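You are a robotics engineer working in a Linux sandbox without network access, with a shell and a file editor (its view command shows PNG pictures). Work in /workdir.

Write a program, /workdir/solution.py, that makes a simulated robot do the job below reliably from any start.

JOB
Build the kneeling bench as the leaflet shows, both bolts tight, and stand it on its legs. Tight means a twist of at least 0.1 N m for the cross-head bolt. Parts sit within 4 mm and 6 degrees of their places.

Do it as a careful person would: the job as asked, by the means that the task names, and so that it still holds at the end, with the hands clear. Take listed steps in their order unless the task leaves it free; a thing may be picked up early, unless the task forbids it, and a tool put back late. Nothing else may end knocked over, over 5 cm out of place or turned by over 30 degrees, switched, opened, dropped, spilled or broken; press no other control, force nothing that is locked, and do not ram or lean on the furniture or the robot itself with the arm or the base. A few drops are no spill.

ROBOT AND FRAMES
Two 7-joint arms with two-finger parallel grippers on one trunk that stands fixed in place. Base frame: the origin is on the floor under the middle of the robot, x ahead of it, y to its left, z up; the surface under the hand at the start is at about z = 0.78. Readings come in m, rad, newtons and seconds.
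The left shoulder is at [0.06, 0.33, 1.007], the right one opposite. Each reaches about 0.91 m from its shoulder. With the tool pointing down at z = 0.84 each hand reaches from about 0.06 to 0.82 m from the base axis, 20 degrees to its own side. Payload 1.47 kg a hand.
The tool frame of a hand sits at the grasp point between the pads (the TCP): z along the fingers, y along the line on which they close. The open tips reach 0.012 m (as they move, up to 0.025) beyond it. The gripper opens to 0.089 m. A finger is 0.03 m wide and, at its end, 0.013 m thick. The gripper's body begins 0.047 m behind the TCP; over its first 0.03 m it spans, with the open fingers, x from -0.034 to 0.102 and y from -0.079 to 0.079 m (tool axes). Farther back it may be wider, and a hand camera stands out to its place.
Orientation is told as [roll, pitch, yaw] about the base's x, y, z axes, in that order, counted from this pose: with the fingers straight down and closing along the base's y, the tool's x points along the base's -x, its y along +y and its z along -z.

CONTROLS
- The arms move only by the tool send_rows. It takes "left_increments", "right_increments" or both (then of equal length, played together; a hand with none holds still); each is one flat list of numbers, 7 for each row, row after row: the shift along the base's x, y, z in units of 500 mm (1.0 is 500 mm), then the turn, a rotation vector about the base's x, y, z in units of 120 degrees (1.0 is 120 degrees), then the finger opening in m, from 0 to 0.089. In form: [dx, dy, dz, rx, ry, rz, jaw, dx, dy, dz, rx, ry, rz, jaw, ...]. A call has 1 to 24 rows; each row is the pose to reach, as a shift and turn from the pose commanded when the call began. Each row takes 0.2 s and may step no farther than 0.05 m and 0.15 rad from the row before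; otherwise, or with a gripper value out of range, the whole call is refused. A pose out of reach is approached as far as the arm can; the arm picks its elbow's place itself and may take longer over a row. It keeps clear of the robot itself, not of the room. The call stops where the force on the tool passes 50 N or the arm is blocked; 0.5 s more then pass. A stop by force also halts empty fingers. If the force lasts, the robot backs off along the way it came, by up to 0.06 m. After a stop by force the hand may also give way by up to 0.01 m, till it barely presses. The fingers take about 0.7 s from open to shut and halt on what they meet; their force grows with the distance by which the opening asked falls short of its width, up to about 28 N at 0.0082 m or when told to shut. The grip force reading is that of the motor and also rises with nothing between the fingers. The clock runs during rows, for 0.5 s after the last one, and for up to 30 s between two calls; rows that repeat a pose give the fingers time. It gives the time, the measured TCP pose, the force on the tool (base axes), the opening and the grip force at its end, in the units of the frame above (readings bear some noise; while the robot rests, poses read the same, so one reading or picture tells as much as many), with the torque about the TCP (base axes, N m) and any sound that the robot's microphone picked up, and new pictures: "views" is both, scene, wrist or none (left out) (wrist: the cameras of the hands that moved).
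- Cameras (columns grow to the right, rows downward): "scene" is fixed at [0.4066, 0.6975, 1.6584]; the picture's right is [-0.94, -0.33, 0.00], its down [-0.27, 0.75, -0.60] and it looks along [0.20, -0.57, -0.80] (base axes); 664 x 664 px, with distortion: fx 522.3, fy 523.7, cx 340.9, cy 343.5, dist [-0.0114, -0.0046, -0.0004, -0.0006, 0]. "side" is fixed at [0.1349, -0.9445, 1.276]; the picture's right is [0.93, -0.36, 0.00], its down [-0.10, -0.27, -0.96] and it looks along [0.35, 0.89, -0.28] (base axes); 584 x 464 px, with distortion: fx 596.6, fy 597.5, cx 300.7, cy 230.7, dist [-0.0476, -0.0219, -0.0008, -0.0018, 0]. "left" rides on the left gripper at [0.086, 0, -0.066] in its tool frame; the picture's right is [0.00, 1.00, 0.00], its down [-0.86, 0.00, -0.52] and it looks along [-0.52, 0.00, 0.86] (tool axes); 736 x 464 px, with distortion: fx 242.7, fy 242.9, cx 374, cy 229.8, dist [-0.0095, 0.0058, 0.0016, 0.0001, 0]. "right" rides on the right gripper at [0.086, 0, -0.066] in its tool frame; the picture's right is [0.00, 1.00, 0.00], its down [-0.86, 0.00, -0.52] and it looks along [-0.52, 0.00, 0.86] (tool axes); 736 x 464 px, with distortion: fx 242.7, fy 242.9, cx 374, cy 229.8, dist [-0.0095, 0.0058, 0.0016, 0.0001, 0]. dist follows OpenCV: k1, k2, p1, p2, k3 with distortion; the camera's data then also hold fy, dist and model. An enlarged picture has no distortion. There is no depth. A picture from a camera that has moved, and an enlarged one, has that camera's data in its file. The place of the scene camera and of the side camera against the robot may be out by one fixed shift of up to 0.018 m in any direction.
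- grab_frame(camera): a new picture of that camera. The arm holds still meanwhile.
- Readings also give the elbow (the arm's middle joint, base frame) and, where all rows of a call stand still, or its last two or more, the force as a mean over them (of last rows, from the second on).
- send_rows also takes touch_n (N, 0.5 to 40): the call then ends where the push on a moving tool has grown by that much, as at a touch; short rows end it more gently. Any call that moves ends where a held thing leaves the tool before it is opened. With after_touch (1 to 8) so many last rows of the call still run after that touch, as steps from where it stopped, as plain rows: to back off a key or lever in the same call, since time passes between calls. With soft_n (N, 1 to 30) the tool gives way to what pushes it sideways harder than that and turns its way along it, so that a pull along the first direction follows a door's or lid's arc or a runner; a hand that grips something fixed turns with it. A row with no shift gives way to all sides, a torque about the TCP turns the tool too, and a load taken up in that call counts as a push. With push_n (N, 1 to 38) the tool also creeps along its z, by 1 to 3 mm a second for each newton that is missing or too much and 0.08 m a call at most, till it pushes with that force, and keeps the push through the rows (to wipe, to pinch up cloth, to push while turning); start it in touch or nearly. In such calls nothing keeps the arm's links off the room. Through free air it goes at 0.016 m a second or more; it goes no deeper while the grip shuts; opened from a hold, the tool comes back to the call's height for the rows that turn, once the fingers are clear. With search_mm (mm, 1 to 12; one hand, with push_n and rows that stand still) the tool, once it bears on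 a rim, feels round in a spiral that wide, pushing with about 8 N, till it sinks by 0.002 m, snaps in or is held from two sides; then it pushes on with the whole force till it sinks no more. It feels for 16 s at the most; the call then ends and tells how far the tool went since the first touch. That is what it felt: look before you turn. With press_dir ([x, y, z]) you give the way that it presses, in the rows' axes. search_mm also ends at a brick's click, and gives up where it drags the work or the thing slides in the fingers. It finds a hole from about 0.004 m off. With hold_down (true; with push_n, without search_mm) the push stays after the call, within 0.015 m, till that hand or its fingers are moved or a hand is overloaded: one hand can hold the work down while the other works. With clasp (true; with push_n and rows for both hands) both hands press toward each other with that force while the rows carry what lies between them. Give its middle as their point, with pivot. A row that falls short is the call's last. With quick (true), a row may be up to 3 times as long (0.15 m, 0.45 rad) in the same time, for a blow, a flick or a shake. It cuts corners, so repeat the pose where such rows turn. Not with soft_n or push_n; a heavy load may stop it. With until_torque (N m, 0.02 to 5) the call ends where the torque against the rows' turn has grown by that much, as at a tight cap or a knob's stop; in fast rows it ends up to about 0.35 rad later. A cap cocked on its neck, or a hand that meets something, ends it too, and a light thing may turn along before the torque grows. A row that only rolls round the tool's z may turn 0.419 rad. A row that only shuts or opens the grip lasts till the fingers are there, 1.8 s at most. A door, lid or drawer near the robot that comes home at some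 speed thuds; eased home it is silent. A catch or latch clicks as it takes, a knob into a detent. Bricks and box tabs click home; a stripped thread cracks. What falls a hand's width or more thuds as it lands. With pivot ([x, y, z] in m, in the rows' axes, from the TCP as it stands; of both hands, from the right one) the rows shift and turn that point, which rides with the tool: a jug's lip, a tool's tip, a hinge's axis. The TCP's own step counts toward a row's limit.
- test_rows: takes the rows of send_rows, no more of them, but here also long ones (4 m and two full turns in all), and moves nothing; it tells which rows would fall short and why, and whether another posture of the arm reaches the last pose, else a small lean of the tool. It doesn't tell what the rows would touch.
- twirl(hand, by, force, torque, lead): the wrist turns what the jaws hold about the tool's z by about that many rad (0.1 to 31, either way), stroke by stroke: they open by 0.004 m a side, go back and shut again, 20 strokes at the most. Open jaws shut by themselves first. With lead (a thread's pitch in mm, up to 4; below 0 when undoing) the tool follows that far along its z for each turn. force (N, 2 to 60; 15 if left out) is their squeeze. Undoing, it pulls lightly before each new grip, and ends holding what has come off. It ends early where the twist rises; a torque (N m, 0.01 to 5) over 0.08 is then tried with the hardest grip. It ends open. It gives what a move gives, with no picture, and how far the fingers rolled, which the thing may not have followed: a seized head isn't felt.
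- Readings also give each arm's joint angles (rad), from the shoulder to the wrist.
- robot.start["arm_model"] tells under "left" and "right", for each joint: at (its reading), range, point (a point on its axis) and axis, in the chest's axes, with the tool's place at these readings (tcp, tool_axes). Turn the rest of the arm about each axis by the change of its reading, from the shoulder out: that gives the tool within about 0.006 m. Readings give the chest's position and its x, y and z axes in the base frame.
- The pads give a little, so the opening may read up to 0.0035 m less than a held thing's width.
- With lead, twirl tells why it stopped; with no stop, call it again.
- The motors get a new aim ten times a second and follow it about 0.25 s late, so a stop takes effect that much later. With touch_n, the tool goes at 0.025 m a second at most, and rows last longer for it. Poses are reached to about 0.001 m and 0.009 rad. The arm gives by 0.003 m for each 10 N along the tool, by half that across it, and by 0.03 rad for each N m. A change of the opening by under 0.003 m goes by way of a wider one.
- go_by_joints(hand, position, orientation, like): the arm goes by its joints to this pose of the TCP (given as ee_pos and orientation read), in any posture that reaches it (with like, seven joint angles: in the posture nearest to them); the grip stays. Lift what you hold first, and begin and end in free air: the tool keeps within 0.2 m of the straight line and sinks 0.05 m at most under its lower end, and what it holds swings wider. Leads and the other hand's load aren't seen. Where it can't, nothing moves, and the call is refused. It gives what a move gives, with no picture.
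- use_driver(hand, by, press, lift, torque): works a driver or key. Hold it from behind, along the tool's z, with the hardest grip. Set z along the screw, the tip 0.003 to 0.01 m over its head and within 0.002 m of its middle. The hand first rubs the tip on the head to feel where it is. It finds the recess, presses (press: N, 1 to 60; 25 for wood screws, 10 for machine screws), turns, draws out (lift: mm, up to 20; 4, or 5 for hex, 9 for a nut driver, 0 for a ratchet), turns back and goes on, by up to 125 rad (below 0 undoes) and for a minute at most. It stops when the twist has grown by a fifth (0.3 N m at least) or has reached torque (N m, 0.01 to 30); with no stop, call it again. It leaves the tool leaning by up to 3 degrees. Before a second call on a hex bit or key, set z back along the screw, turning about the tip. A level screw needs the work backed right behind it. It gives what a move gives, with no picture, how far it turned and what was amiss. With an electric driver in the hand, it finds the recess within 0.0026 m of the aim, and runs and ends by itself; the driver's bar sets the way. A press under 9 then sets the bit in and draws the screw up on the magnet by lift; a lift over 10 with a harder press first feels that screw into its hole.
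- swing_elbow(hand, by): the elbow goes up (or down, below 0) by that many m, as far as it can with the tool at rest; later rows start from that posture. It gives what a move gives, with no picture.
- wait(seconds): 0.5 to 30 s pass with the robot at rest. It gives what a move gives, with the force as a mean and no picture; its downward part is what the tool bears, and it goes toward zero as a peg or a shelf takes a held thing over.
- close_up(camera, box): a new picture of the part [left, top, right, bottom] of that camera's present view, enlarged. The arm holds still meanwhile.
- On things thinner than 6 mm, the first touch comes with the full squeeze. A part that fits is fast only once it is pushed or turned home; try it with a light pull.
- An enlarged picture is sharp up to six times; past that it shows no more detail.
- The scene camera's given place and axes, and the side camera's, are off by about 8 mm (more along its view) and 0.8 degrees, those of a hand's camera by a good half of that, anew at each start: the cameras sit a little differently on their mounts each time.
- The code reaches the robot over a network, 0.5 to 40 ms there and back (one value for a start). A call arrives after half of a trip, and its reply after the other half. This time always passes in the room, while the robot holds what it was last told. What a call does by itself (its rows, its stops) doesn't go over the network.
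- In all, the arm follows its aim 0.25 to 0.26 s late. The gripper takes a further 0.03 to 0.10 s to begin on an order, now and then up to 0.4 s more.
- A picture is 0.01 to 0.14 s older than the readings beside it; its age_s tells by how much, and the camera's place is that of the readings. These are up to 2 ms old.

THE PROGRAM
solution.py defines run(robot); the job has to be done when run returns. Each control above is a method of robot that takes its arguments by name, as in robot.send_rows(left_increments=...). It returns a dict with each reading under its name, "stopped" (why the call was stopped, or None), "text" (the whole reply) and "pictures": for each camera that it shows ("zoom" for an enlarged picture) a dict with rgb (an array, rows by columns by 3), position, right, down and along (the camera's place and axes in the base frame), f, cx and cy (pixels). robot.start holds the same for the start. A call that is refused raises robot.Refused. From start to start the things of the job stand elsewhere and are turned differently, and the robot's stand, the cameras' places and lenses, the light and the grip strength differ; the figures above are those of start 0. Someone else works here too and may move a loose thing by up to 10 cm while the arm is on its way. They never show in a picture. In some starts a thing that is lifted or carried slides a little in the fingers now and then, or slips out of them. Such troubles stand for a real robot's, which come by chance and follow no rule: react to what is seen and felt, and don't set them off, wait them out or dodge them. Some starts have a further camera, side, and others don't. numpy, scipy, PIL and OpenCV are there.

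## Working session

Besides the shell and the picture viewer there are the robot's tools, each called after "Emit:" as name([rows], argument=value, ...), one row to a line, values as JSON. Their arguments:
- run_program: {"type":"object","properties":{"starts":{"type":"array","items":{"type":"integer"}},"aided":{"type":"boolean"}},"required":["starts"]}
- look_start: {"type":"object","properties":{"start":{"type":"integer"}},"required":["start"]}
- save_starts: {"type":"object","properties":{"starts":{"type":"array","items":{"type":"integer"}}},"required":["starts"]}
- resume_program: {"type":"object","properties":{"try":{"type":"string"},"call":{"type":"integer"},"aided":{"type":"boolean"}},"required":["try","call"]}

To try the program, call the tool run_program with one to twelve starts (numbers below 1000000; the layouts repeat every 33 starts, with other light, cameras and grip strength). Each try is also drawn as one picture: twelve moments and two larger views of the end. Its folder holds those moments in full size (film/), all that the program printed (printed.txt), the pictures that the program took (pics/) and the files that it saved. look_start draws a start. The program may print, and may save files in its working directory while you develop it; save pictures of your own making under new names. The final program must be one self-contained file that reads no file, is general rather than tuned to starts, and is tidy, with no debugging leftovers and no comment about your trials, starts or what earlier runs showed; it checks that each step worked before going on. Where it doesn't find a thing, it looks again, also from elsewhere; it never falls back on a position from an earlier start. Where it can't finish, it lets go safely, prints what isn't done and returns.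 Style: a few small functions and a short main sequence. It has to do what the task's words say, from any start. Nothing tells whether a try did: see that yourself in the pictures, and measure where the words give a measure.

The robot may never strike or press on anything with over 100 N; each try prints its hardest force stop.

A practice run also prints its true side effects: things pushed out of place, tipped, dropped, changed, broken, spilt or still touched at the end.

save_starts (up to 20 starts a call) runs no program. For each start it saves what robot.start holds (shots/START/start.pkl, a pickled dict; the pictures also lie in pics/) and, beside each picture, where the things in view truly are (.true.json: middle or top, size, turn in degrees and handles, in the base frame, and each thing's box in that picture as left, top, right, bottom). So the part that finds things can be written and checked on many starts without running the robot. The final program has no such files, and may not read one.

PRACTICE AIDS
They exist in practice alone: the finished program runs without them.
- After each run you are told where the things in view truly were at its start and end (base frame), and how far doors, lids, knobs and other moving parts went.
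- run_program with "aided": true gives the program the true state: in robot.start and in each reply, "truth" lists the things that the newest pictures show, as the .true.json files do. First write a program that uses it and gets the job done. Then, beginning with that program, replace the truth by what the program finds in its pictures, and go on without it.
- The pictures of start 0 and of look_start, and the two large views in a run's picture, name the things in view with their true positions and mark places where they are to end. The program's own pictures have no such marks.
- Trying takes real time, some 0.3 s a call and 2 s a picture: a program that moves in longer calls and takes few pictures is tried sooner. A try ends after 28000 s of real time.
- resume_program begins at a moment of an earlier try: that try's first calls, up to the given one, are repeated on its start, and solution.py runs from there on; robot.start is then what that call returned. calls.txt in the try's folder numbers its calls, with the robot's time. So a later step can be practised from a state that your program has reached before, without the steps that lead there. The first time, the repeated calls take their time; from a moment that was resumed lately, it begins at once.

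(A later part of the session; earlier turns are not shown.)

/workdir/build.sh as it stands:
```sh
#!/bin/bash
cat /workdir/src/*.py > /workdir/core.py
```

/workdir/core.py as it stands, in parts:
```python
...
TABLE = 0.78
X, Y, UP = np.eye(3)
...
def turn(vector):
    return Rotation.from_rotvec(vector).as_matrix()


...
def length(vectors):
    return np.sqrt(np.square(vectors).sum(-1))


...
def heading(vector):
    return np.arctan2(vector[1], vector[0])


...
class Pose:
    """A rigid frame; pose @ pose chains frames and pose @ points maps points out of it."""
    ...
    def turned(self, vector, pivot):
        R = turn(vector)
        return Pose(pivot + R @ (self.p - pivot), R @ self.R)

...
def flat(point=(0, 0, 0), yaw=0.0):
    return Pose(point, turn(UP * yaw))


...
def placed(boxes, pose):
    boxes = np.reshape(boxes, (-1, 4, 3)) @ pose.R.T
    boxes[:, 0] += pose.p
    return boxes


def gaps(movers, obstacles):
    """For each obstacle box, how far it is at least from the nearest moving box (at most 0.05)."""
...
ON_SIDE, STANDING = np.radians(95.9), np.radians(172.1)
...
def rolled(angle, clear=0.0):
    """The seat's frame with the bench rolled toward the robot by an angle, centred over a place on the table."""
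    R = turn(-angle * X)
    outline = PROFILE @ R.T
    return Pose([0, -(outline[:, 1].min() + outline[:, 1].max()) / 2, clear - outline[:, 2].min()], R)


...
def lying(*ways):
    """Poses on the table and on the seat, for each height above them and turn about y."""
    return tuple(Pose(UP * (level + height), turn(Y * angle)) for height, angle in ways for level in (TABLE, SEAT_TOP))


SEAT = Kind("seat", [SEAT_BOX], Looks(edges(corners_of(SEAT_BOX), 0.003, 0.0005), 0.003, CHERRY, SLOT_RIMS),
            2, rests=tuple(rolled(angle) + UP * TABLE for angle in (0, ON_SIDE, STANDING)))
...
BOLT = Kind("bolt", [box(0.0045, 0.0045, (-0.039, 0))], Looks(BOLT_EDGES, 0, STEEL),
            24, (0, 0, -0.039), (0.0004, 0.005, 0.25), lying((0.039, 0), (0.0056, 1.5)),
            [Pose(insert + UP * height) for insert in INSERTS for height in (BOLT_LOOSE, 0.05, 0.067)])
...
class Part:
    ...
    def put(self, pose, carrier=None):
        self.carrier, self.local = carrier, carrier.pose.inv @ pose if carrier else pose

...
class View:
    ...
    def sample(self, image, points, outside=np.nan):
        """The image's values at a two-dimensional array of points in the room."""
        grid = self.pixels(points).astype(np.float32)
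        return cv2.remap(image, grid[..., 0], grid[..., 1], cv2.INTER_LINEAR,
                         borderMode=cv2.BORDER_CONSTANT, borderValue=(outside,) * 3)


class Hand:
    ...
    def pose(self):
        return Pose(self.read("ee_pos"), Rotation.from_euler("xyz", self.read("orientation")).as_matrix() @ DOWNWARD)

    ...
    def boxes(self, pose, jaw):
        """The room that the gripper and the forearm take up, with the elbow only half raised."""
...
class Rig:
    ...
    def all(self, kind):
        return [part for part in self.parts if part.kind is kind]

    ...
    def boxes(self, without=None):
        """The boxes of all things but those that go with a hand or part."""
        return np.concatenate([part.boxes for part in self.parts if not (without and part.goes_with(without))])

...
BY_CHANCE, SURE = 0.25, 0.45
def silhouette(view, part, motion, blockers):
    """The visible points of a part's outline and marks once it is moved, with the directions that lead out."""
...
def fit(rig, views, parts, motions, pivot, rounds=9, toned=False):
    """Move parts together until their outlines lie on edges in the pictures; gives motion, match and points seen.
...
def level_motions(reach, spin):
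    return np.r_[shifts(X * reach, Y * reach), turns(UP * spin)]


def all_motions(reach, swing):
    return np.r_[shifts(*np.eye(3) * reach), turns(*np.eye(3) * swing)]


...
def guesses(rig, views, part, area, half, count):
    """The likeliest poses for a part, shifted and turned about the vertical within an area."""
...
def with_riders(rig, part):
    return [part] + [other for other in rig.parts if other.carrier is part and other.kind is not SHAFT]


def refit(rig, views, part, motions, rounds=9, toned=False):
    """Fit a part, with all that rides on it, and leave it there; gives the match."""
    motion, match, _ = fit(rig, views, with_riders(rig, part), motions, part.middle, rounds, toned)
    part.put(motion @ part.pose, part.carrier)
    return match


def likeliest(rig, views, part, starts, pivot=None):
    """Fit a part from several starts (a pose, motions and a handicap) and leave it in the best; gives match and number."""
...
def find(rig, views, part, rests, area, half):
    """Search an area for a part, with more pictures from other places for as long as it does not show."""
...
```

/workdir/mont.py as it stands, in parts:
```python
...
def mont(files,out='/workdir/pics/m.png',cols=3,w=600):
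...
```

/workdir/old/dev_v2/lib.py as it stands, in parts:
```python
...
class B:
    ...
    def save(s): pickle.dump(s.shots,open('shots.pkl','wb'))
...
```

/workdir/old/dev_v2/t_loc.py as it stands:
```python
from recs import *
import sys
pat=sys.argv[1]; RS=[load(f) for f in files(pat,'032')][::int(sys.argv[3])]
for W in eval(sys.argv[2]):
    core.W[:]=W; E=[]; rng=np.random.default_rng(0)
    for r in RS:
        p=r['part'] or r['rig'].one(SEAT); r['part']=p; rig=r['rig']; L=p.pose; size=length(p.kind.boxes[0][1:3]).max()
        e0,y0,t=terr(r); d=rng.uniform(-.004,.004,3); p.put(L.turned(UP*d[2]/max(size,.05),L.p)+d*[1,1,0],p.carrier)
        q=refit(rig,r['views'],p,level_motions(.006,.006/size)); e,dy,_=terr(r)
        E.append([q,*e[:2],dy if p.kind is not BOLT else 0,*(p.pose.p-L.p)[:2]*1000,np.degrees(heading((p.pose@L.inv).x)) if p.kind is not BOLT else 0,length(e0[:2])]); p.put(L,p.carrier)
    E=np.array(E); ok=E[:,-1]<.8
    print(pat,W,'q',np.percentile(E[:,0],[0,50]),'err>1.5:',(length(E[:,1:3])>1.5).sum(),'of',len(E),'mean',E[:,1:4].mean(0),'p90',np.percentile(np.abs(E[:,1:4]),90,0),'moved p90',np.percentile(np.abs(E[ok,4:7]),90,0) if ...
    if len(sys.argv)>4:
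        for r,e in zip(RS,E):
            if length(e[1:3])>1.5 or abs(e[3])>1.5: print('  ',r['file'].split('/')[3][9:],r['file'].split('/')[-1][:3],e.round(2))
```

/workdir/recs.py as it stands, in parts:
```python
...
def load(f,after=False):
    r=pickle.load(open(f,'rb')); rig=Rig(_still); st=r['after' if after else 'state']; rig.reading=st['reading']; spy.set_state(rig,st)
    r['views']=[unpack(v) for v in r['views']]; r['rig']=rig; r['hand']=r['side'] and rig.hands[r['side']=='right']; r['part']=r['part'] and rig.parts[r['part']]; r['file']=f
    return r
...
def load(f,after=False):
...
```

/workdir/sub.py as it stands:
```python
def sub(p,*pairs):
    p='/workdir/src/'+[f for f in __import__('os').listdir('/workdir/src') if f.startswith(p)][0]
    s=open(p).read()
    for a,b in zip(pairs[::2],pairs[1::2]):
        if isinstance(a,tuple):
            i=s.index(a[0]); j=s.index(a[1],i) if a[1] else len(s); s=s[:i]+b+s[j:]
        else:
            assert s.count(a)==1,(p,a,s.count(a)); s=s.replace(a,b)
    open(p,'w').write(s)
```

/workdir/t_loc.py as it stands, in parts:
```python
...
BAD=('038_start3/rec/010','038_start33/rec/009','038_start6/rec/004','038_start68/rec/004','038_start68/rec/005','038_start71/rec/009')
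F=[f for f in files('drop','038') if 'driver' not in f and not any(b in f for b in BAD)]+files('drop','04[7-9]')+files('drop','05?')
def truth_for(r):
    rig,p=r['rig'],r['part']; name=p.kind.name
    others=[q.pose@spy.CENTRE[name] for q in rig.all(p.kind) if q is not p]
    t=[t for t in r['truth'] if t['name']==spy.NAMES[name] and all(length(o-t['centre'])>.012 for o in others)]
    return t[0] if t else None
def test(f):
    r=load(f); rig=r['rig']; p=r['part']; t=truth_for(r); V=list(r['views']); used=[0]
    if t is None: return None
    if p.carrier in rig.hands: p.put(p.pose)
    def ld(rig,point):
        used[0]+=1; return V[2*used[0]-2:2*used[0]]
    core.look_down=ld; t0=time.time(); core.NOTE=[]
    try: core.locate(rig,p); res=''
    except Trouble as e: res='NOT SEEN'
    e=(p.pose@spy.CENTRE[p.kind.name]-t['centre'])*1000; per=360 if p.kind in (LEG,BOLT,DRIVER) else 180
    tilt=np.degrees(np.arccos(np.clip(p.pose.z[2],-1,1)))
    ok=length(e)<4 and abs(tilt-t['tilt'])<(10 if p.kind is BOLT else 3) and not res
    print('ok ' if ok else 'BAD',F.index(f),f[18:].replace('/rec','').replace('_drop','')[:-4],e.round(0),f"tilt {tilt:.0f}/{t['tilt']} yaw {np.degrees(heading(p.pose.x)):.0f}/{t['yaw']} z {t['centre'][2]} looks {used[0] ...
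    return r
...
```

View /workdir/pics/m.png

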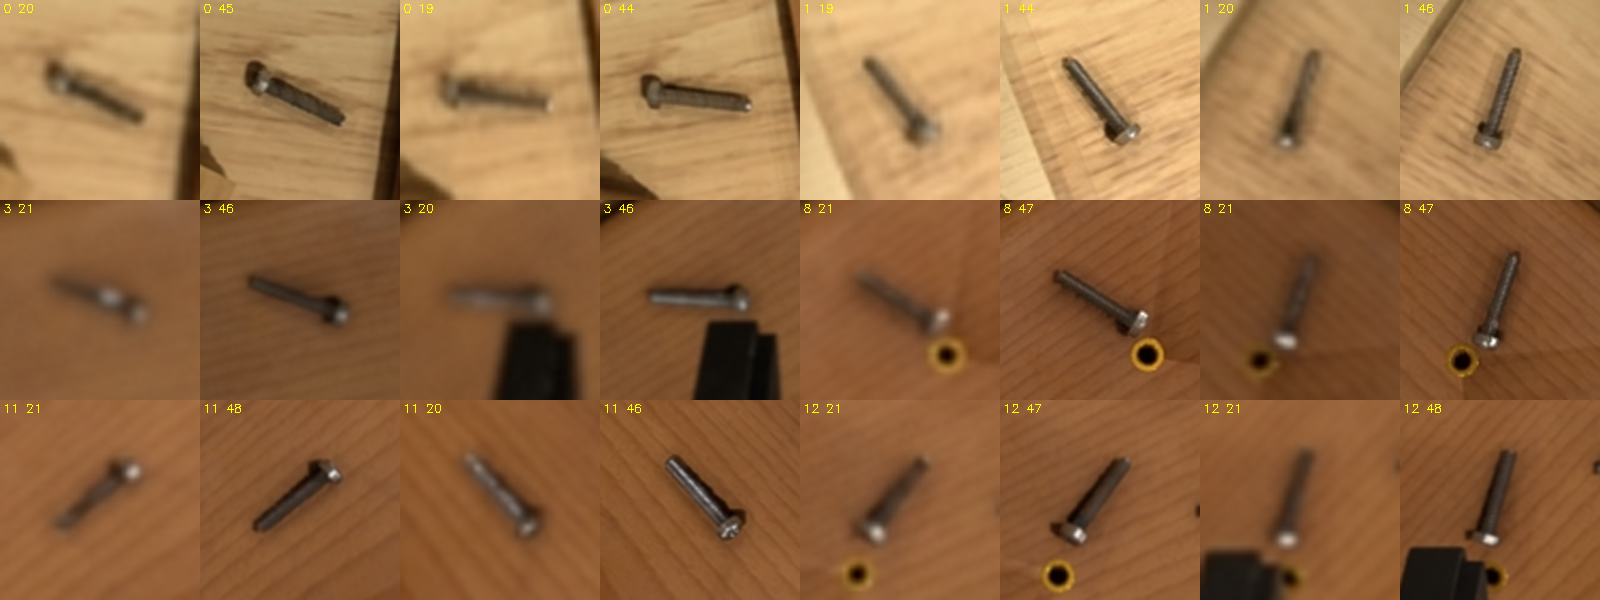

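```bash
cd /workdir; cat > t_x.py <<'E'
from t_loc import *
def go(k):
    r=load(F[k]); t=truth_for(r); rig,part=r['rig'],r['part']; part.put(part.pose); c=np.array(t['centre']); views=r['views'][:4]
    area=flat(part.middle,heading(rig.front.x)); out=[]; t0=time.time()
    for i,rest in enumerate(part.kind.rests):
        part.put(flat(yaw=heading(part.pose.x))@rest)
        for n,(score,guess) in enumerate(guesses(rig,views,part,area,.2,8)):
            for yaw in (0, np.pi) if part.kind.turns % 2 or abs(rest.z[2]) < 0.5 else (0,):
                part.put(guess.turned(UP*yaw,guess@part.kind.boxes[0][0]))
                m=refit(rig,views,part,level_motions(.01,.012/part.size),5,toned=True)
                mo,u,cnt=fit(rig,views,[part],level_motions(.002,.002/part.size),part.middle,4)
                out.append((length(part.middle-c)*1000,i,n,score,m,u,cnt))
    out=np.array(out); print(k,F[k][18:-4],t['tilt'],c,f'{time.time()-t0:.0f}s')
    for o in out[np.argsort(out[:,0])[:2]]: print('   true ',o.round(2))
    for o in out[np.argsort(-out[:,5]*(out[:,0]>8)*(out[:,6]>60))[:2]]: print('   false',o.round(2))
    for o in out[np.argsort(-out[:,4]*np.cbrt(out[:,3])*(out[:,0]>8))[:1]]: print('   fals2',o.round(2))
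for k in sys.argv[1:]: go(int(k))
E
(OMP_NUM_THREADS=1 python t_x.py 0 1 3 4 10 > /tmp/a.txt &); OMP_NUM_THREADS=1 python t_x.py 8 11 12 13 6; sleep 3; cat /tmp/a.txt
```

```text
8 start6/rec/001_drop_bolt 85 [ 0.39 -0.02  0.8 ] 12s
   true  [  0.26   3.     1.     0.05   0.55   0.54 260.  ]
   true  [  1.35   3.     1.     0.05   0.36   0.4  260.  ]
   false [144.94   2.     4.     0.04   0.23   0.43 258.  ]
   false [144.6    2.     6.     0.03   0.25   0.41 258.  ]
   fals2 [ 17.1    0.     0.     0.1    0.49   0.37 160.  ]
11 start68/rec/001_drop_bolt 85 [0.32 0.03 0.8 ] 12s
   true  [  1.35   3.     0.     0.09   0.41   0.39 260.  ]
   true  [  1.52   3.     0.     0.09   0.52   0.47 260.  ]
   false [189.73   3.     3.     0.03   0.33   0.4  264.  ]
   false [212.1    3.     4.     0.03   0.34   0.39 264.  ]
   fals2 [ 17.59   1.     6.     0.06   0.46   0.39 252.  ]
12 start68/rec/002_drop_bolt 85 [0.34 0.08 0.8 ] 10s
   true  [  1.31   3.     1.     0.04   0.34   0.36 249.  ]
   true  [  1.53   3.     1.     0.04   0.52   0.46 231.  ]
   false [ 22.78   1.     0.     0.07   0.46   0.45 189.  ]
   false [ 57.79   3.     3.     0.04   0.48   0.44 240.  ]
   fals2 [ 17.8    0.     0.     0.08   0.51   0.4  130.  ]
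13 start68/rec/003_drop_bar 0 [0.27 0.01 0.81] 7s
   true  [  4.95   1.     2.     0.11   0.27   0.4  646.  ]
   true  [  6.8    1.     3.     0.11   0.2    0.25 634.  ]
   false [137.57   1.     5.     0.09   0.21   0.3  596.  ]
   false [121.86   1.     6.     0.09   0.23   0.3  555.  ]
   fals2 [113.28   0.     1.     0.09   0.23   0.28 579.  ]
6 start40/rec/002_drop_bolt 0 [0.51 0.16 0.82] 10s
   true  [  0.76   1.     0.     0.17   0.53   0.43 252.  ]
   true  [ 19.57   0.     0.     0.11   0.47   0.42 160.  ]
   false [145.68   1.     1.     0.14   0.54   0.54 144.  ]
   false [187.1    2.     0.     0.03   0.24   0.43 164.  ]
   fals2 [145.68   1.     1.     0.14   0.54   0.54 144.  ]
```

```bash
cd /workdir; cat /tmp/a.txt; cat > t_x.py <<'E'
from t_loc import *
def region(rig,views,part):
    """tone just inside minus just outside of the outline, per point"""
    vals=[];cols=[]
    others=np.concatenate([o.boxes for o in rig.parts[1:] if o is not part])
    for v in views:
        P,O=silhouette(v,part,Pose(),others)
        if len(P):
            d=min(.002,part.size/8)
            c=v.sample(v.colours,P[:,None]+np.array([-d,d])[:,None]*O[:,None]); vals.append(np.nan_to_num((c[:,0]-c[:,1])@part.kind.looks.tone))
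    if not vals: return 0
    x=np.concatenate(vals); return np.mean(x/(.5+np.abs(x)))
def go(k):
    r=load(F[k]); t=truth_for(r); rig,part=r['rig'],r['part']; part.put(part.pose); c=np.array(t['centre']); views=r['views'][:4]
    area=flat(part.middle,heading(rig.front.x)); out=[]; t0=time.time(); boxes=rig.boxes(part)
    for i,rest in enumerate(part.kind.rests[::2]):
      for level in (0,.02,.03):
        part.put(flat(UP*level,heading(part.pose.x))@rest); n=0
        for score,guess in guesses(rig,views,part,area,.2,40):
            part.put(guess); g=gaps(part.boxes,boxes).min()
            if not -.006<g<.004 or n>=6: continue
            n+=1
            for yaw in (0, np.pi) if part.kind.turns % 2 or abs(rest.z[2]) < 0.5 else (0,):
                part.put(guess.turned(UP*yaw,guess@part.kind.boxes[0][0]))
                m=refit(rig,views,part,level_motions(.01,.012/part.size),6,toned=True); p1=part.pose; reg=region(rig,views,part)
                mo,u,cnt=fit(rig,views,[part],level_motions(.006,.008/part.size),part.middle,7); part.put(mo@part.pose)
                out.append((length(part.middle-c)*1000,i,level*100,n,score,m,u,cnt,reg,gaps(part.boxes,boxes).min()*1000,np.degrees(heading(part.pose.x))))
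    out=np.array(out); np.save(f'/tmp/cand{k}.npy',out); print(k,F[k][18:-4],t['tilt'],t['yaw'],c,f'{time.time()-t0:.0f}s')
    for o in out[np.argsort(out[:,0])[:2]]: print('   true ',o.round(2))
    for o in out[np.argsort(-(out[:,5]+out[:,6]-.5)*np.sqrt(out[:,7])*(out[:,0]>8))[:3]]: print('   false',o.round(2))
for k in sys.argv[1:]: go(int(k))
E
(OMP_NUM_THREADS=1 python t_x.py 0 1 2 3 4 5 6 7 > /tmp/a.txt &); OMP_NUM_THREADS=1 python t_x.py 8 9 10 11 12 13 14 15; sleep 8; cat /tmp/a.txt
```

```text
0 start3/rec/007_drop_bolt 85 [0.58 0.35 0.78] 12s
   true  [  1.05   2.     7.     0.     0.34   0.51 258.  ]
   true  [  1.19   2.     4.     0.     0.34   0.46 258.  ]
   false [180.22   2.     1.     0.     0.24   0.42 222.  ]
   false [ 26.05   2.     2.     0.     0.34   0.42 258.  ]
   fals2 [304.6    0.     0.     0.07   0.49   0.39  80.  ]
1 start3/rec/008_drop_bolt 85 [0.55 0.01 0.78] 12s
   true  [  0.4    2.     0.     0.01   0.27   0.34 258.  ]
   true  [  0.62   2.     5.     0.     0.27   0.38 258.  ]
   false [112.87   1.     0.     0.01   0.41   0.46 108.  ]
   false [ 20.43   2.     4.     0.     0.3    0.41 196.  ]
   fals2 [112.87   1.     0.     0.01   0.41   0.46 108.  ]
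3 start33/rec/007_drop_bolt 85 [0.48 0.13 0.8 ] 10s
   true  [  0.64   3.     2.     0.03   0.45   0.45 228.  ]
   true  [  0.86   3.     2.     0.03   0.34   0.38 250.  ]
   false [142.98   2.     5.     0.02   0.22   0.49 238.  ]
   false [148.55   3.     1.     0.03   0.29   0.47 218.  ]
   fals2 [136.61   1.     0.     0.07   0.31   0.44 256.  ]
4 start33/rec/008_drop_bolt 0 [0.57 0.24 0.8 ] 10s
   true  [  0.51   0.     0.     0.1    0.42   0.45 256.  ]
   true  [ 14.04   3.     1.     0.02   0.21   0.28 260.  ]
   false [140.64   3.     4.     0.02   0.43   0.5  204.  ]
   false [282.06   2.     1.     0.02   0.26   0.46 142.  ]
   fals2 [217.8    0.     1.     0.06   0.41   0.46  61.  ]
10 start6/rec/003_drop_leg 0 [0.35 0.13 0.89] 24s
   true  [ 18.82   1.     3.     0.07   0.28   0.38 304.  ]
   true  [ 27.78   1.     3.     0.07   0.27   0.33 228.  ]
   false [192.06   4.     2.     0.02   0.34   0.45 115.  ]
   false [197.41   2.     3.     0.02   0.32   0.45 111.  ]
   fals2 [108.39   5.     0.     0.18   0.31   0.34 381.  ]
8 start6/rec/001_drop_bolt 85 107.0 [ 0.39 -0.02  0.8 ] 15s
   true  [   1.17    1.      2.      1.      0.03    0.56    0.54  260.      0.74   -1.65 -160.38]
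   true  [  3.79   1.     2.     1.     0.03   0.36   0.37 260.     0.42  -1.65   6.62]
   false [142.79   1.     0.     6.     0.04   0.23   0.44 258.     0.12  -1.65 -92.85]
   false [143.39   1.     0.     6.     0.04   0.23   0.43 260.     0.15  -1.65  93.17]
   false [159.52   1.     0.     5.     0.04   0.25   0.4  262.     0.21  -1.65   1.82]
9 start6/rec/002_drop_bolt 0 8.0 [0.4  0.18 0.82] 12s
   true  [  0.89   0.     2.     1.     0.21   0.63   0.6  256.     0.8   -0.   -14.28]
   true  [  21.24    1.      2.      2.      0.03    0.38    0.37  260.      0.4    -1.65 -102.7 ]
   false [  21.24    1.      2.      2.      0.03    0.38    0.37  260.      0.4    -1.65 -102.7 ]
   false [259.34   1.     0.     2.     0.03   0.27   0.4  260.     0.2   -1.65 178.4 ]
   false [190.6    1.     0.     5.     0.03   0.25   0.49 134.     0.31  -1.65  37.09]
10 start6/rec/003_drop_leg 0 -89.0 [0.35 0.13 0.89] 43s
   true  [ 20.74   0.     2.     4.     0.07   0.28   0.35 227.     0.28  -6.96 110.94]
   true  [ 27.14   0.     2.     4.     0.07   0.27   0.27 237.     0.3   -6.88 -68.94]
   false [231.17   0.     3.     5.     0.02   0.27   0.41 307.     0.16  -0.    95.64]
   false [198.69   1.     0.     2.     0.01   0.29   0.42 211.     0.25   0.    90.21]
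   false [198.73   2.     0.     3.     0.01   0.27   0.41 240.     0.23   0.    90.06]
11 start68/rec/001_drop_bolt 85 -4.0 [0.32 0.03 0.8 ] 13s
   true  [  3.07   1.     2.     1.     0.09   0.52   0.47 260.     0.72  -1.65 -91.04]
   true  [  3.2    1.     2.     1.     0.09   0.41   0.35 260.     0.55  -1.65  75.78]
   false [ 16.06   0.     2.     1.     0.05   0.46   0.43 256.     0.63   0.   -34.11]
   false [234.1    1.     2.     2.     0.03   0.32   0.36 132.     0.37 -19.5  107.79]
   false [221.64   1.     3.     1.     0.04   0.29   0.36 155.     0.32  -2.99 -93.86]
12 start68/rec/002_drop_bolt 85 26.0 [0.34 0.08 0.8 ] 12s
   true  [  3.47   1.     2.     1.     0.04   0.52   0.47 206.     0.7   -1.65 110.27]
   true  [  4.38   1.     2.     1.     0.04   0.34   0.35 246.     0.4   -1.65 -47.4 ]
   false [ 23.47   0.     2.     1.     0.07   0.45   0.45 189.     0.55  -0.    29.82]
   false [ 57.94   0.     3.     1.     0.03   0.37   0.44 252.     0.45   0.92  37.4 ]
   false [ 53.74   1.     3.     1.     0.02   0.4    0.4  258.     0.57   0.61 -88.82]
13 start68/rec/003_drop_bar 0 -55.0 [0.27 0.01 0.81] 12s
   true  [  0.46   0.     2.     2.     0.12   0.27   0.72 649.     0.16   0.   -54.57]
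   true  [  6.54   0.     2.     3.     0.11   0.2    0.25 634.     0.21   0.    89.11]
   false [139.05   0.     3.     3.     0.09   0.22   0.31 595.     0.15   2.7   89.65]
   false [114.95   0.     2.     4.     0.11   0.2    0.32 609.     0.14   0.   -90.61]
   false [112.48   0.     3.     2.     0.11   0.21   0.31 609.     0.19   3.14  89.13]
14 start71/rec/007_drop_bolt 0 81.0 [0.48 0.16 0.8 ] 14s
   true  [  0.69   0.     0.     1.     0.14   0.45   0.5  252.     0.6    0.   -98.48]
   true  [ 17.1    1.     0.     5.     0.01   0.19   0.39 258.     0.21  -1.65  33.57]
   false [ 18.47   1.     0.     4.     0.01   0.21   0.46 214.     0.21  -1.65 172.37]
   false [ 77.85   1.     3.     5.     0.     0.18   0.46 260.     0.16  -1.65 179.73]
   false [ 259.76    1.      3.      3.      0.      0.33    0.49   37.      0.43  -16.95 -168.52]
15 start71/rec/008_drop_bar 0 31.0 [0.68 0.35 0.79] 9s
   true  [  1.19   0.     0.     1.     0.23   0.45   0.59 517.     0.45   0.    30.54]
   true  [  7.06   0.     0.     2.     0.16   0.25   0.35 508.     0.28   0.    30.31]
   false [191.48   0.     2.     3.     0.01   0.19   0.33 409.     0.1  -10.   167.22]
   false [182.33   0.     3.     3.     0.01   0.2    0.31 415.     0.09   0.   -11.17]
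   false [214.96   0.     2.     2.     0.03   0.2    0.31 289.     0.12 -20.34  19.42]
```

```bash
cd /workdir; sleep 5; cat /tmp/a.txt; cat > t_y.py <<'E'
from t_loc import *; from mont import mont
r=load(F[10]); print([t for t in r['truth'] if 'leg' in t['name']]); mont([v.rgb[...,::-1] for v in r['views'][:4]],cols=2,w=700)
E
python t_y.py
```

```text
0 start3/rec/007_drop_bolt 85 0.0 [0.58 0.35 0.78] 17s
   true  [  3.2    1.     0.     5.     0.     0.34   0.52 258.     0.33  -1.65  69.  ]
   true  [   4.89    1.      0.      5.      0.      0.27    0.44  260.      0.23   -1.65 -116.46]
   false [ 22.31   1.     0.     3.     0.     0.34   0.46 258.     0.4   -1.65 -44.25]
   false [315.05   1.     2.     1.     0.01   0.38   0.52  86.     0.37  -1.65 -30.2 ]
   false [ 18.89   0.     0.     3.     0.     0.28   0.43 256.     0.25   0.   -20.87]
1 start3/rec/008_drop_bolt 85 105.0 [0.55 0.01 0.78] 18s
   true  [   0.34    1.      0.      5.      0.      0.35    0.54  260.      0.36   -1.65 -165.39]
   true  [   0.63    1.      0.      4.      0.      0.17    0.53  260.      0.15   -1.65 -166.27]
   false [175.89   0.     3.     6.     0.     0.41   0.48 112.     0.52  -5.86   2.69]
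   false [112.79   0.     2.     1.     0.01   0.41   0.46 110.     0.6   -6.98  12.91]
   false [114.23   0.     3.     1.     0.02   0.4    0.42 120.     0.59  -6.37 -16.04]
2 start3/rec/009_drop_leg 0 -1.0 [0.49 0.01 0.87] 34s
   true  [  0.09   0.     0.     1.     0.07   0.34   0.62 326.     0.3    0.   178.76]
   true  [  0.45   0.     0.     1.     0.07   0.3    0.54 326.     0.21   0.    -1.31]
   false [ 20.2    0.     2.     2.     0.06   0.31   0.47 326.     0.21   0.8   -2.99]
   false [ 20.05   0.     2.     2.     0.06   0.28   0.46 326.     0.21   1.59 178.79]
   false [ 30.2    0.     3.     2.     0.06   0.28   0.44 326.     0.2    2.62  -2.76]
3 start33/rec/007_drop_bolt 85 -38.0 [0.48 0.13 0.8 ] 14s
   true  [   1.02    1.      2.      3.      0.03    0.45    0.45  232.      0.65   -1.65 -128.58]
   true  [  1.12   1.     2.     3.     0.03   0.34   0.38 244.     0.47  -1.65  46.94]
   false [139.63   0.     0.     2.     0.07   0.31   0.44 256.     0.23   0.     8.89]
   false [156.93   1.     0.     1.     0.05   0.29   0.45 232.     0.16  -1.65 -17.11]
   false [172.18   1.     0.     4.     0.03   0.33   0.46 132.     0.43  -1.65 -10.62]
4 start33/rec/008_drop_bolt 0 -41.0 [0.57 0.24 0.8 ] 12s
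   true  [  0.71   0.     0.     1.     0.1    0.42   0.46 256.     0.59   0.   -23.28]
   true  [ 139.01    1.      3.      1.      0.01    0.41    0.44  219.      0.52    0.75 -127.41]
   false [ 139.01    1.      3.      1.      0.01    0.41    0.44  219.      0.52    0.75 -127.41]
   false [280.96   1.     2.     2.     0.03   0.27   0.45 217.     0.17  -1.65 111.81]
   false [139.43   1.     3.     1.     0.01   0.29   0.39 253.     0.32   0.31  52.84]
5 start40/rec/001_drop_bolt 0 175.0 [0.53 0.02 0.82] 15s
   true  [  0.72   0.     2.     1.     0.2    0.56   0.53 256.     0.77   0.   106.47]
   true  [107.99   0.     3.     3.     0.03   0.24   0.36 156.     0.21  -5.64 110.04]
   false [202.17   0.     0.     5.     0.03   0.37   0.4  124.     0.55  -7.57 112.42]
   false [ 180.54    1.      2.      2.      0.02    0.26    0.46  178.      0.19    5.81 -130.13]
   false [215.63   0.     3.     2.     0.04   0.33   0.43 107.     0.43  -7.24 109.16]
6 start40/rec/002_drop_bolt 0 172.0 [0.51 0.16 0.82] 12s
   true  [  0.87   0.     2.     1.     0.17   0.53   0.43 256.     0.76   0.   -38.12]
   true  [143.92   0.     3.     1.     0.08   0.47   0.46 196.     0.59  -6.83  -4.66]
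   false [143.92   0.     3.     1.     0.08   0.47   0.46 196.     0.59  -6.83  -4.66]
   false [156.85   1.     2.     5.     0.02   0.28   0.41 220.     0.17   9.46 -93.27]
   false [177.31   1.     0.     3.     0.02   0.27   0.46 151.     0.18  -1.65  93.18]
7 start40/rec/003_drop_leg 0 -97.0 [0.6  0.17 0.9 ] 26s
   true  [  0.25   0.     3.     1.     0.1    0.42   0.61 382.     0.44  -0.    82.95]
   true  [  0.45   0.     3.     1.     0.1    0.38   0.5  379.     0.37  -0.   -97.08]
   false [179.9    1.     2.     1.     0.09   0.31   0.39 260.     0.2   -2.29  -8.29]
   false [130.15   0.     0.     2.     0.06   0.28   0.38 371.     0.2  -11.82  -0.9 ]
   false [ 190.89    2.      2.      2.      0.06    0.27    0.4   292.      0.22   -7.98 -172.58]
[{'name': 'bench leg', 'centre': [0.353, 0.131, 0.887], 'size': [0.018, 0.13, 0.174], 'yaw': -89.0, 'tilt': 0, 'foot_top_z': [0.8, 0.974]}, {'name': 'bench leg', 'centre': [0.582, 0.127, 0.881], 'size': [0.018, 0.13, 0.174], 'yaw': 95.0, 'tilt': 0, 'foot_top_z': [0.794, 0.968]}, {'name': 'leg holder', 'centre': [0.581, 0.137, 0.795], 'size': [0.19, 0.16, 0.03], 'yaw': -85.0, 'tilt': 0, 'foot_top_z': [0.78, 0.81]}]
```

View /workdir/pics/m.png

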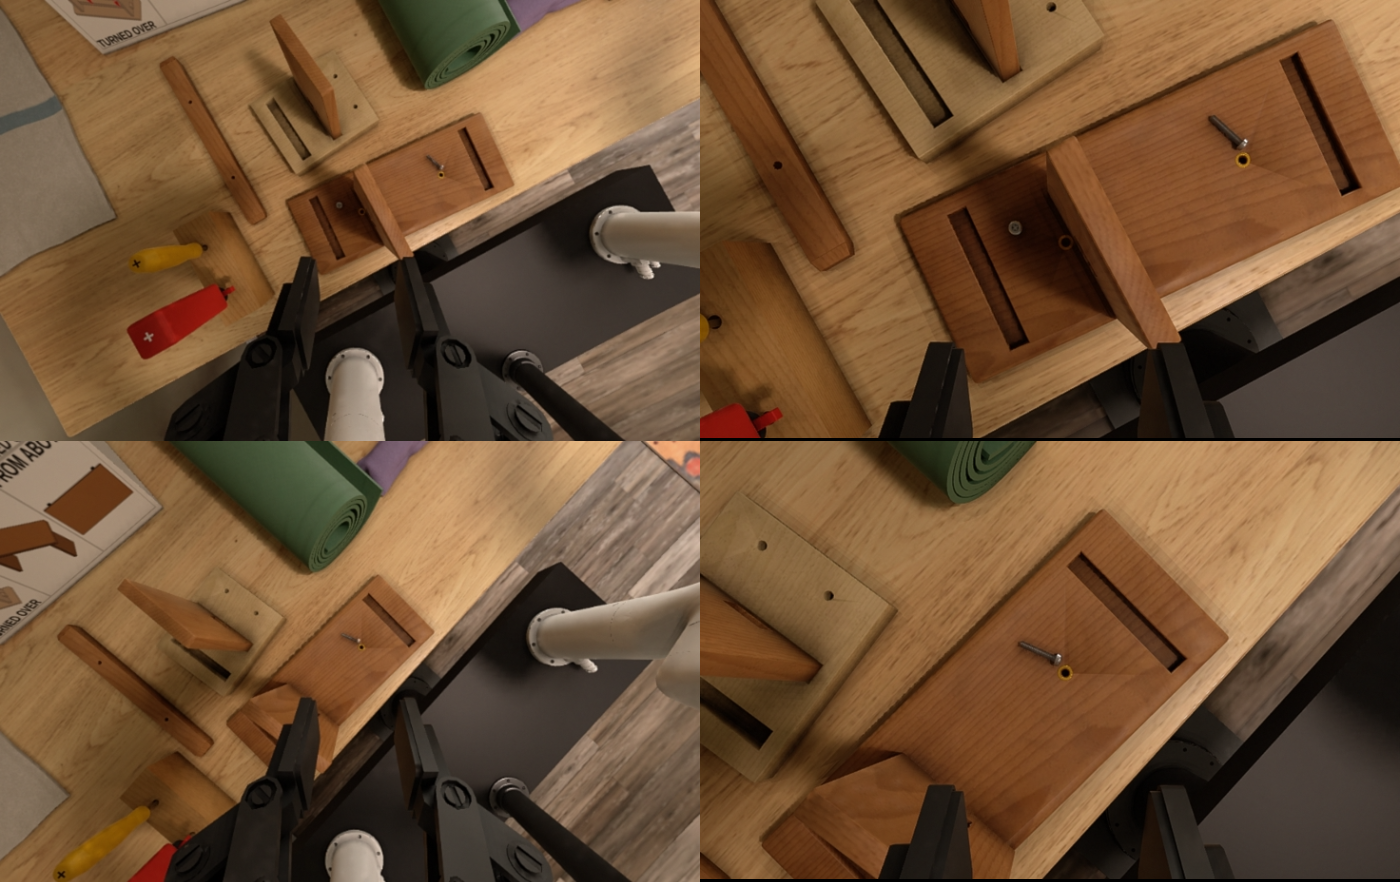

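```bash
cd /workdir; cat > /tmp/e2.py <<'E'
from sub import sub
sub('b',('def lying(','SEAT = Kind'),'''def lying(*ways):
    """Poses on a level top, for each height above it and turn about y."""
    return [Pose(UP * height, turn(Y * angle)) for height, angle in ways]


''','rests=tuple(rolled(angle) + UP * TABLE for angle in (0, ON_SIDE, STANDING)))','rests=[rolled(angle) for angle in (0, 0.2, ON_SIDE, STANDING)])')
sub('e',('def search(',None),'''def both_ways(part, pose):
    """A pose and, unless the part would look the same, that pose turned half round the vertical."""
    same = part.kind.turns % 2 == 0 and pose.z[2] > 0.99
    return [pose] if same else [pose, pose.turned(UP * np.pi, pose @ part.kind.boxes[0][0])]


def search(rig, views, part, area, half):
    """Put a part where the views show it best within an area, at its present height; true if it is there."""
    found = [(0.0, part.pose)]
    others = np.concatenate([other.boxes for other in rig.parts if other.kind.looks] + [np.zeros((0, 4, 3))])
    for score, guess in guesses(rig, views, part, area, half, 5):
        for pose in both_ways(part, guess):
            part.put(pose)
            match = refit(rig, views, part, level_motions(0.01, 0.012 / part.size), 5, toned=True)
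            if np.all(gaps(part.boxes, others) > -0.006):
                found.append((match * np.cbrt(score), part.pose))
    part.put(max(found, key=first)[1])
    match = refit(rig, views, part, level_motions(0.005, 0.008 / part.size), toned=True)
    return len(found) > 1 and match > part.kind.looks.least


def resting_places(rig, views, part, area, half):
    """Likely poses within an area for a part that stands as it did, or rests on the table or on a low thing."""
    boxes, before = rig.boxes(part), part.pose
    tops = np.unique(np.round((boxes[:, 0, 2] + np.abs(boxes[:, 1:, 2]).sum(1)) / 0.004)) * 0.004
    tops = tops[tops < TABLE + (0.01 if part.kind is SEAT else 0.05)]
    for rest in [before] + [flat(UP * top, heading(before.x)) @ rest for rest in part.kind.rests for top in tops]:
        part.put(rest)
        sunk = -0.04 if rest is before or part.kind is SEAT else -0.006
        poses = [pose for _, pose in guesses(rig, views, part, area, half, 40, FLOOR)
                 if sunk < gaps(placed(part.kind.boxes, pose), boxes).min() < 0.004]
        yield from (pose for guess in poses[:5] for pose in both_ways(part, guess))


def search_fallen(rig, views, part, area, half):
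    """Put a part where the views show it best within an area, however it has come to rest; true if it is there."""
    before, found = part.pose, []
    for pose in list(resting_places(rig, views, part, area, half)):
        part.put(pose)
        toned = refit(rig, views, part, level_motions(0.01, 0.012 / part.size), 5, toned=True)
        reach = np.clip(0.2 * part.size, 0.004, 0.02)
        motion, match, count = fit(rig, views, with_riders(rig, part), level_motions(reach, 0.008 / part.size), part.middle, 7)
        found.append(((toned + match - 2 * BY_CHANCE) * np.sqrt(count), motion @ part.pose))
    best = [pose for _, pose in sorted(found, key=first)[::-1]] + [before]
    starts = [(best[0], level_motions(0.003, 0.003 / part.size), 0)]
    starts += [(pose, all_motions(0.015, 0.12), 0.06) for pose in best[:3 * (part.kind is not BOLT)]]
    match, _ = likeliest(rig, views, part, starts)
    NOTE.append(round(match, 2))
    if match < SURE - 0.02:
        part.put(before)
    return match >= SURE - 0.02
FLOOR, NOTE = 0.1, []
''','def guesses(rig, views, part, area, half, count):','def guesses(rig, views, part, area, half, count, untoned=0.0):',
'score *= np.maximum(inside - 0.7 * outside, 0)','score *= np.maximum(inside - 0.7 * outside, 0) + untoned')
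sub('f','def find(rig, views, part, rests, area, half):','def find(rig, views, part, area, half, how=search):',
'if search(rig, views, part, rests, area, half):','if how(rig, views, part, area, half):',
'find(rig, views, seat, [seat.pose], rig.front','find(rig, views, seat, rig.front',
'find(rig, views, part, [part.pose], rig.front @','find(rig, views, part, rig.front @',
('        rests = [flat(yaw=heading(part.pose.x)) @ rest','        part.put(part.pose, rig.seat if belongs'),'        find(rig, views, part, area, 0.2, search_fallen)\n')
E
python /tmp/e2.py; ./build.sh; sed -i "s/if 'driver' not in f and not any/if not any/; s/^F=\[f for f in files('drop','038') if\(.*\)+files('drop','04\[7-9\]')/F=sorted([f for f in files('drop','038') if\1,key=lambda f:'driver' in f)+files('drop','04[7-9]')/" t_loc.py; sed -i 's/core.NOTE=\[\]/core.NOTE=[]; core.FLOOR=float(__import__("os").environ.get("FL",core.FLOOR))/' t_loc.py; head -4 t_loc.py; (OMP_NUM_THREADS=1 python t_loc.py h0 > /tmp/a.txt 2>&1 &); OMP_NUM_THREADS=1 python t_loc.py h1; sleep 20; cat /tmp/a.txt
```

```text
from recs import *
import sys,time
BAD=('038_start3/rec/010','038_start33/rec/009','038_start6/rec/004','038_start68/rec/004','038_start68/rec/005','038_start71/rec/009')
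F=sorted([f for f in files('drop','038') if not any(b in f for b in BAD)],key=lambda f:'driver' in f)+files('drop','04[7-9]')+files('drop','05?')
ok  1 start3/008_bolt [0. 0. 0.] tilt 86/85 yaw -166/105.0 z 0.784 looks 2 15s  0.54
BAD 3 start33/007_bolt [-135.  -36.   -4.] tilt 0/85 yaw 4/-38.0 z 0.804 looks 2 14s  0.44
ok  5 start40/001_bolt [0. 0. 1.] tilt 0/0 yaw 105/175.0 z 0.819 looks 2 17s  0.53
ok  7 start40/003_leg [ 0.  0. -2.] tilt 0/0 yaw 83/-97.0 z 0.897 looks 2 21s  0.57
ok  9 start6/002_bolt [-0. -1.  1.] tilt 0/0 yaw -13/8.0 z 0.819 looks 2 10s  0.6
ok  11 start68/001_bolt [3. 1. 0.] tilt 86/85 yaw -91/-4.0 z 0.804 looks 2 12s  0.47
ok  13 start68/003_bar [-0.  1.  0.] tilt 0/0 yaw -55/-55.0 z 0.809 looks 2 17s  0.73
ok  15 start71/008_bar [-1.  0.  0.] tilt 0/0 yaw 31/31.0 z 0.789 looks 2 11s  0.59
BAD 17 start33/010_driver [ 72. 160. 270.] tilt 0/90 yaw 5/-171.0 z 0.803 looks 7 5s NOT SEEN 0.3 0.35 0.27 0.27 0.27 0.27
BAD 19 start6/005_driver [  60. -109.   26.] tilt 3/5 yaw -1/0.0 z 1.126 looks 2 0s  0.46
BAD 21 start71/010_driver [ 54. 215. 266.] tilt 4/90 yaw 90/-1.0 z 0.821 looks 2 2s  0.71
ok  0 start3/007_bolt [2. 2. 0.] tilt 86/85 yaw 69/0.0 z 0.784 looks 2 14s  0.51
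ok  2 start3/009_leg [ 0. -0.  0.] tilt 0/0 yaw 179/-1.0 z 0.867 looks 2 29s  0.62
ok  4 start33/008_bolt [1. 0. 1.] tilt 0/0 yaw -6/-41.0 z 0.799 looks 2 14s  0.46
ok  6 start40/002_bolt [0. 1. 1.] tilt 0/0 yaw -32/172.0 z 0.819 looks 4 33s  0.43 0.43 0.44
ok  8 start6/001_bolt [-0.  1.  0.] tilt 86/85 yaw -160/107.0 z 0.804 looks 2 12s  0.54
ok  10 start6/003_leg [ 1. -0.  0.] tilt 0/0 yaw -90/-89.0 z 0.887 looks 2 37s  0.56
```

```bash
cd /workdir; cat /tmp/a.txt; sed -n '/^def both_ways/,$p' src/e_fit.py | head -70
```

```text
ok  0 start3/007_bolt [2. 2. 0.] tilt 86/85 yaw 69/0.0 z 0.784 looks 2 14s  0.51
ok  2 start3/009_leg [ 0. -0.  0.] tilt 0/0 yaw 179/-1.0 z 0.867 looks 2 29s  0.62
ok  4 start33/008_bolt [1. 0. 1.] tilt 0/0 yaw -6/-41.0 z 0.799 looks 2 14s  0.46
ok  6 start40/002_bolt [0. 1. 1.] tilt 0/0 yaw -32/172.0 z 0.819 looks 4 33s  0.43 0.43 0.44
ok  8 start6/001_bolt [-0.  1.  0.] tilt 86/85 yaw -160/107.0 z 0.804 looks 2 12s  0.54
ok  10 start6/003_leg [ 1. -0.  0.] tilt 0/0 yaw -90/-89.0 z 0.887 looks 2 37s  0.56
ok  12 start68/002_bolt [2. 2. 0.] tilt 86/85 yaw 111/26.0 z 0.804 looks 2 10s  0.47
ok  14 start71/007_bolt [-0.  0.  1.] tilt 0/0 yaw -94/81.0 z 0.799 looks 2 11s  0.51
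BAD 16 start3/011_driver [115.  56. 253.] tilt 0/90 yaw 2/80.0 z 0.821 looks 2 1s  0.62
BAD 20 start68/006_driver [ 49. 177. 199.] tilt 0/90 yaw -9/-169.0 z 0.824 looks 7 6s NOT SEEN 0.39 0.32 0.32 0.32 0.32 0.32
def both_ways(part, pose):
    """A pose and, unless the part would look the same, that pose turned half round the vertical."""
    same = part.kind.turns % 2 == 0 and pose.z[2] > 0.99
    return [pose] if same else [pose, pose.turned(UP * np.pi, pose @ part.kind.boxes[0][0])]


def search(rig, views, part, area, half):
    """Put a part where the views show it best within an area, at its present height; true if it is there."""
    found = [(0.0, part.pose)]
    others = np.concatenate([other.boxes for other in rig.parts if other.kind.looks] + [np.zeros((0, 4, 3))])
    for score, guess in guesses(rig, views, part, area, half, 5):
        for pose in both_ways(part, guess):
            part.put(pose)
            match = refit(rig, views, part, level_motions(0.01, 0.012 / part.size), 5, toned=True)
            if np.all(gaps(part.boxes, others) > -0.006):
                found.append((match * np.cbrt(score), part.pose))
    part.put(max(found, key=first)[1])
    match = refit(rig, views, part, level_motions(0.005, 0.008 / part.size), toned=True)
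    return len(found) > 1 and match > part.kind.looks.least


def resting_places(rig, views, part, area, half):
    """Likely poses within an area for a part that stands as it did, or rests on the table or on a low thing."""
    boxes, before = rig.boxes(part), part.pose
    tops = np.unique(np.round((boxes[:, 0, 2] + np.abs(boxes[:, 1:, 2]).sum(1)) / 0.004)) * 0.004
    tops = tops[tops < TABLE + (0.01 if part.kind is SEAT else 0.05)]
    for rest in [before] + [flat(UP * top, heading(before.x)) @ rest for rest in part.kind.rests for top in tops]:
        part.put(rest)
        sunk = -0.04 if rest is before or part.kind is SEAT else -0.006
        poses = [pose for _, pose in guesses(rig, views, part, area, half, 40, FLOOR)
                 if sunk < gaps(placed(part.kind.boxes, pose), boxes).min() < 0.004]
        yield from (pose for guess in poses[:5] for pose in both_ways(part, guess))


def search_fallen(rig, views, part, area, half):
    """Put a part where the views show it best within an area, however it has come to rest; true if it is there."""
    before, found = part.pose, []
    for pose in list(resting_places(rig, views, part, area, half)):
        part.put(pose)
        toned = refit(rig, views, part, level_motions(0.01, 0.012 / part.size), 5, toned=True)
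        reach = np.clip(0.2 * part.size, 0.004, 0.02)
        motion, match, count = fit(rig, views, with_riders(rig, part), level_motions(reach, 0.008 / part.size), part.middle, 7)
        found.append(((toned + match - 2 * BY_CHANCE) * np.sqrt(count), motion @ part.pose))
    best = [pose for _, pose in sorted(found, key=first)[::-1]] + [before]
    starts = [(best[0], level_motions(0.003, 0.003 / part.size), 0)]
    starts += [(pose, all_motions(0.015, 0.12), 0.06) for pose in best[:3 * (part.kind is not BOLT)]]
    match, _ = likeliest(rig, views, part, starts)
    NOTE.append(round(match, 2))
    if match < SURE - 0.02:
        part.put(before)
    return match >= SURE - 0.02
FLOOR, NOTE = 0.1, []
```

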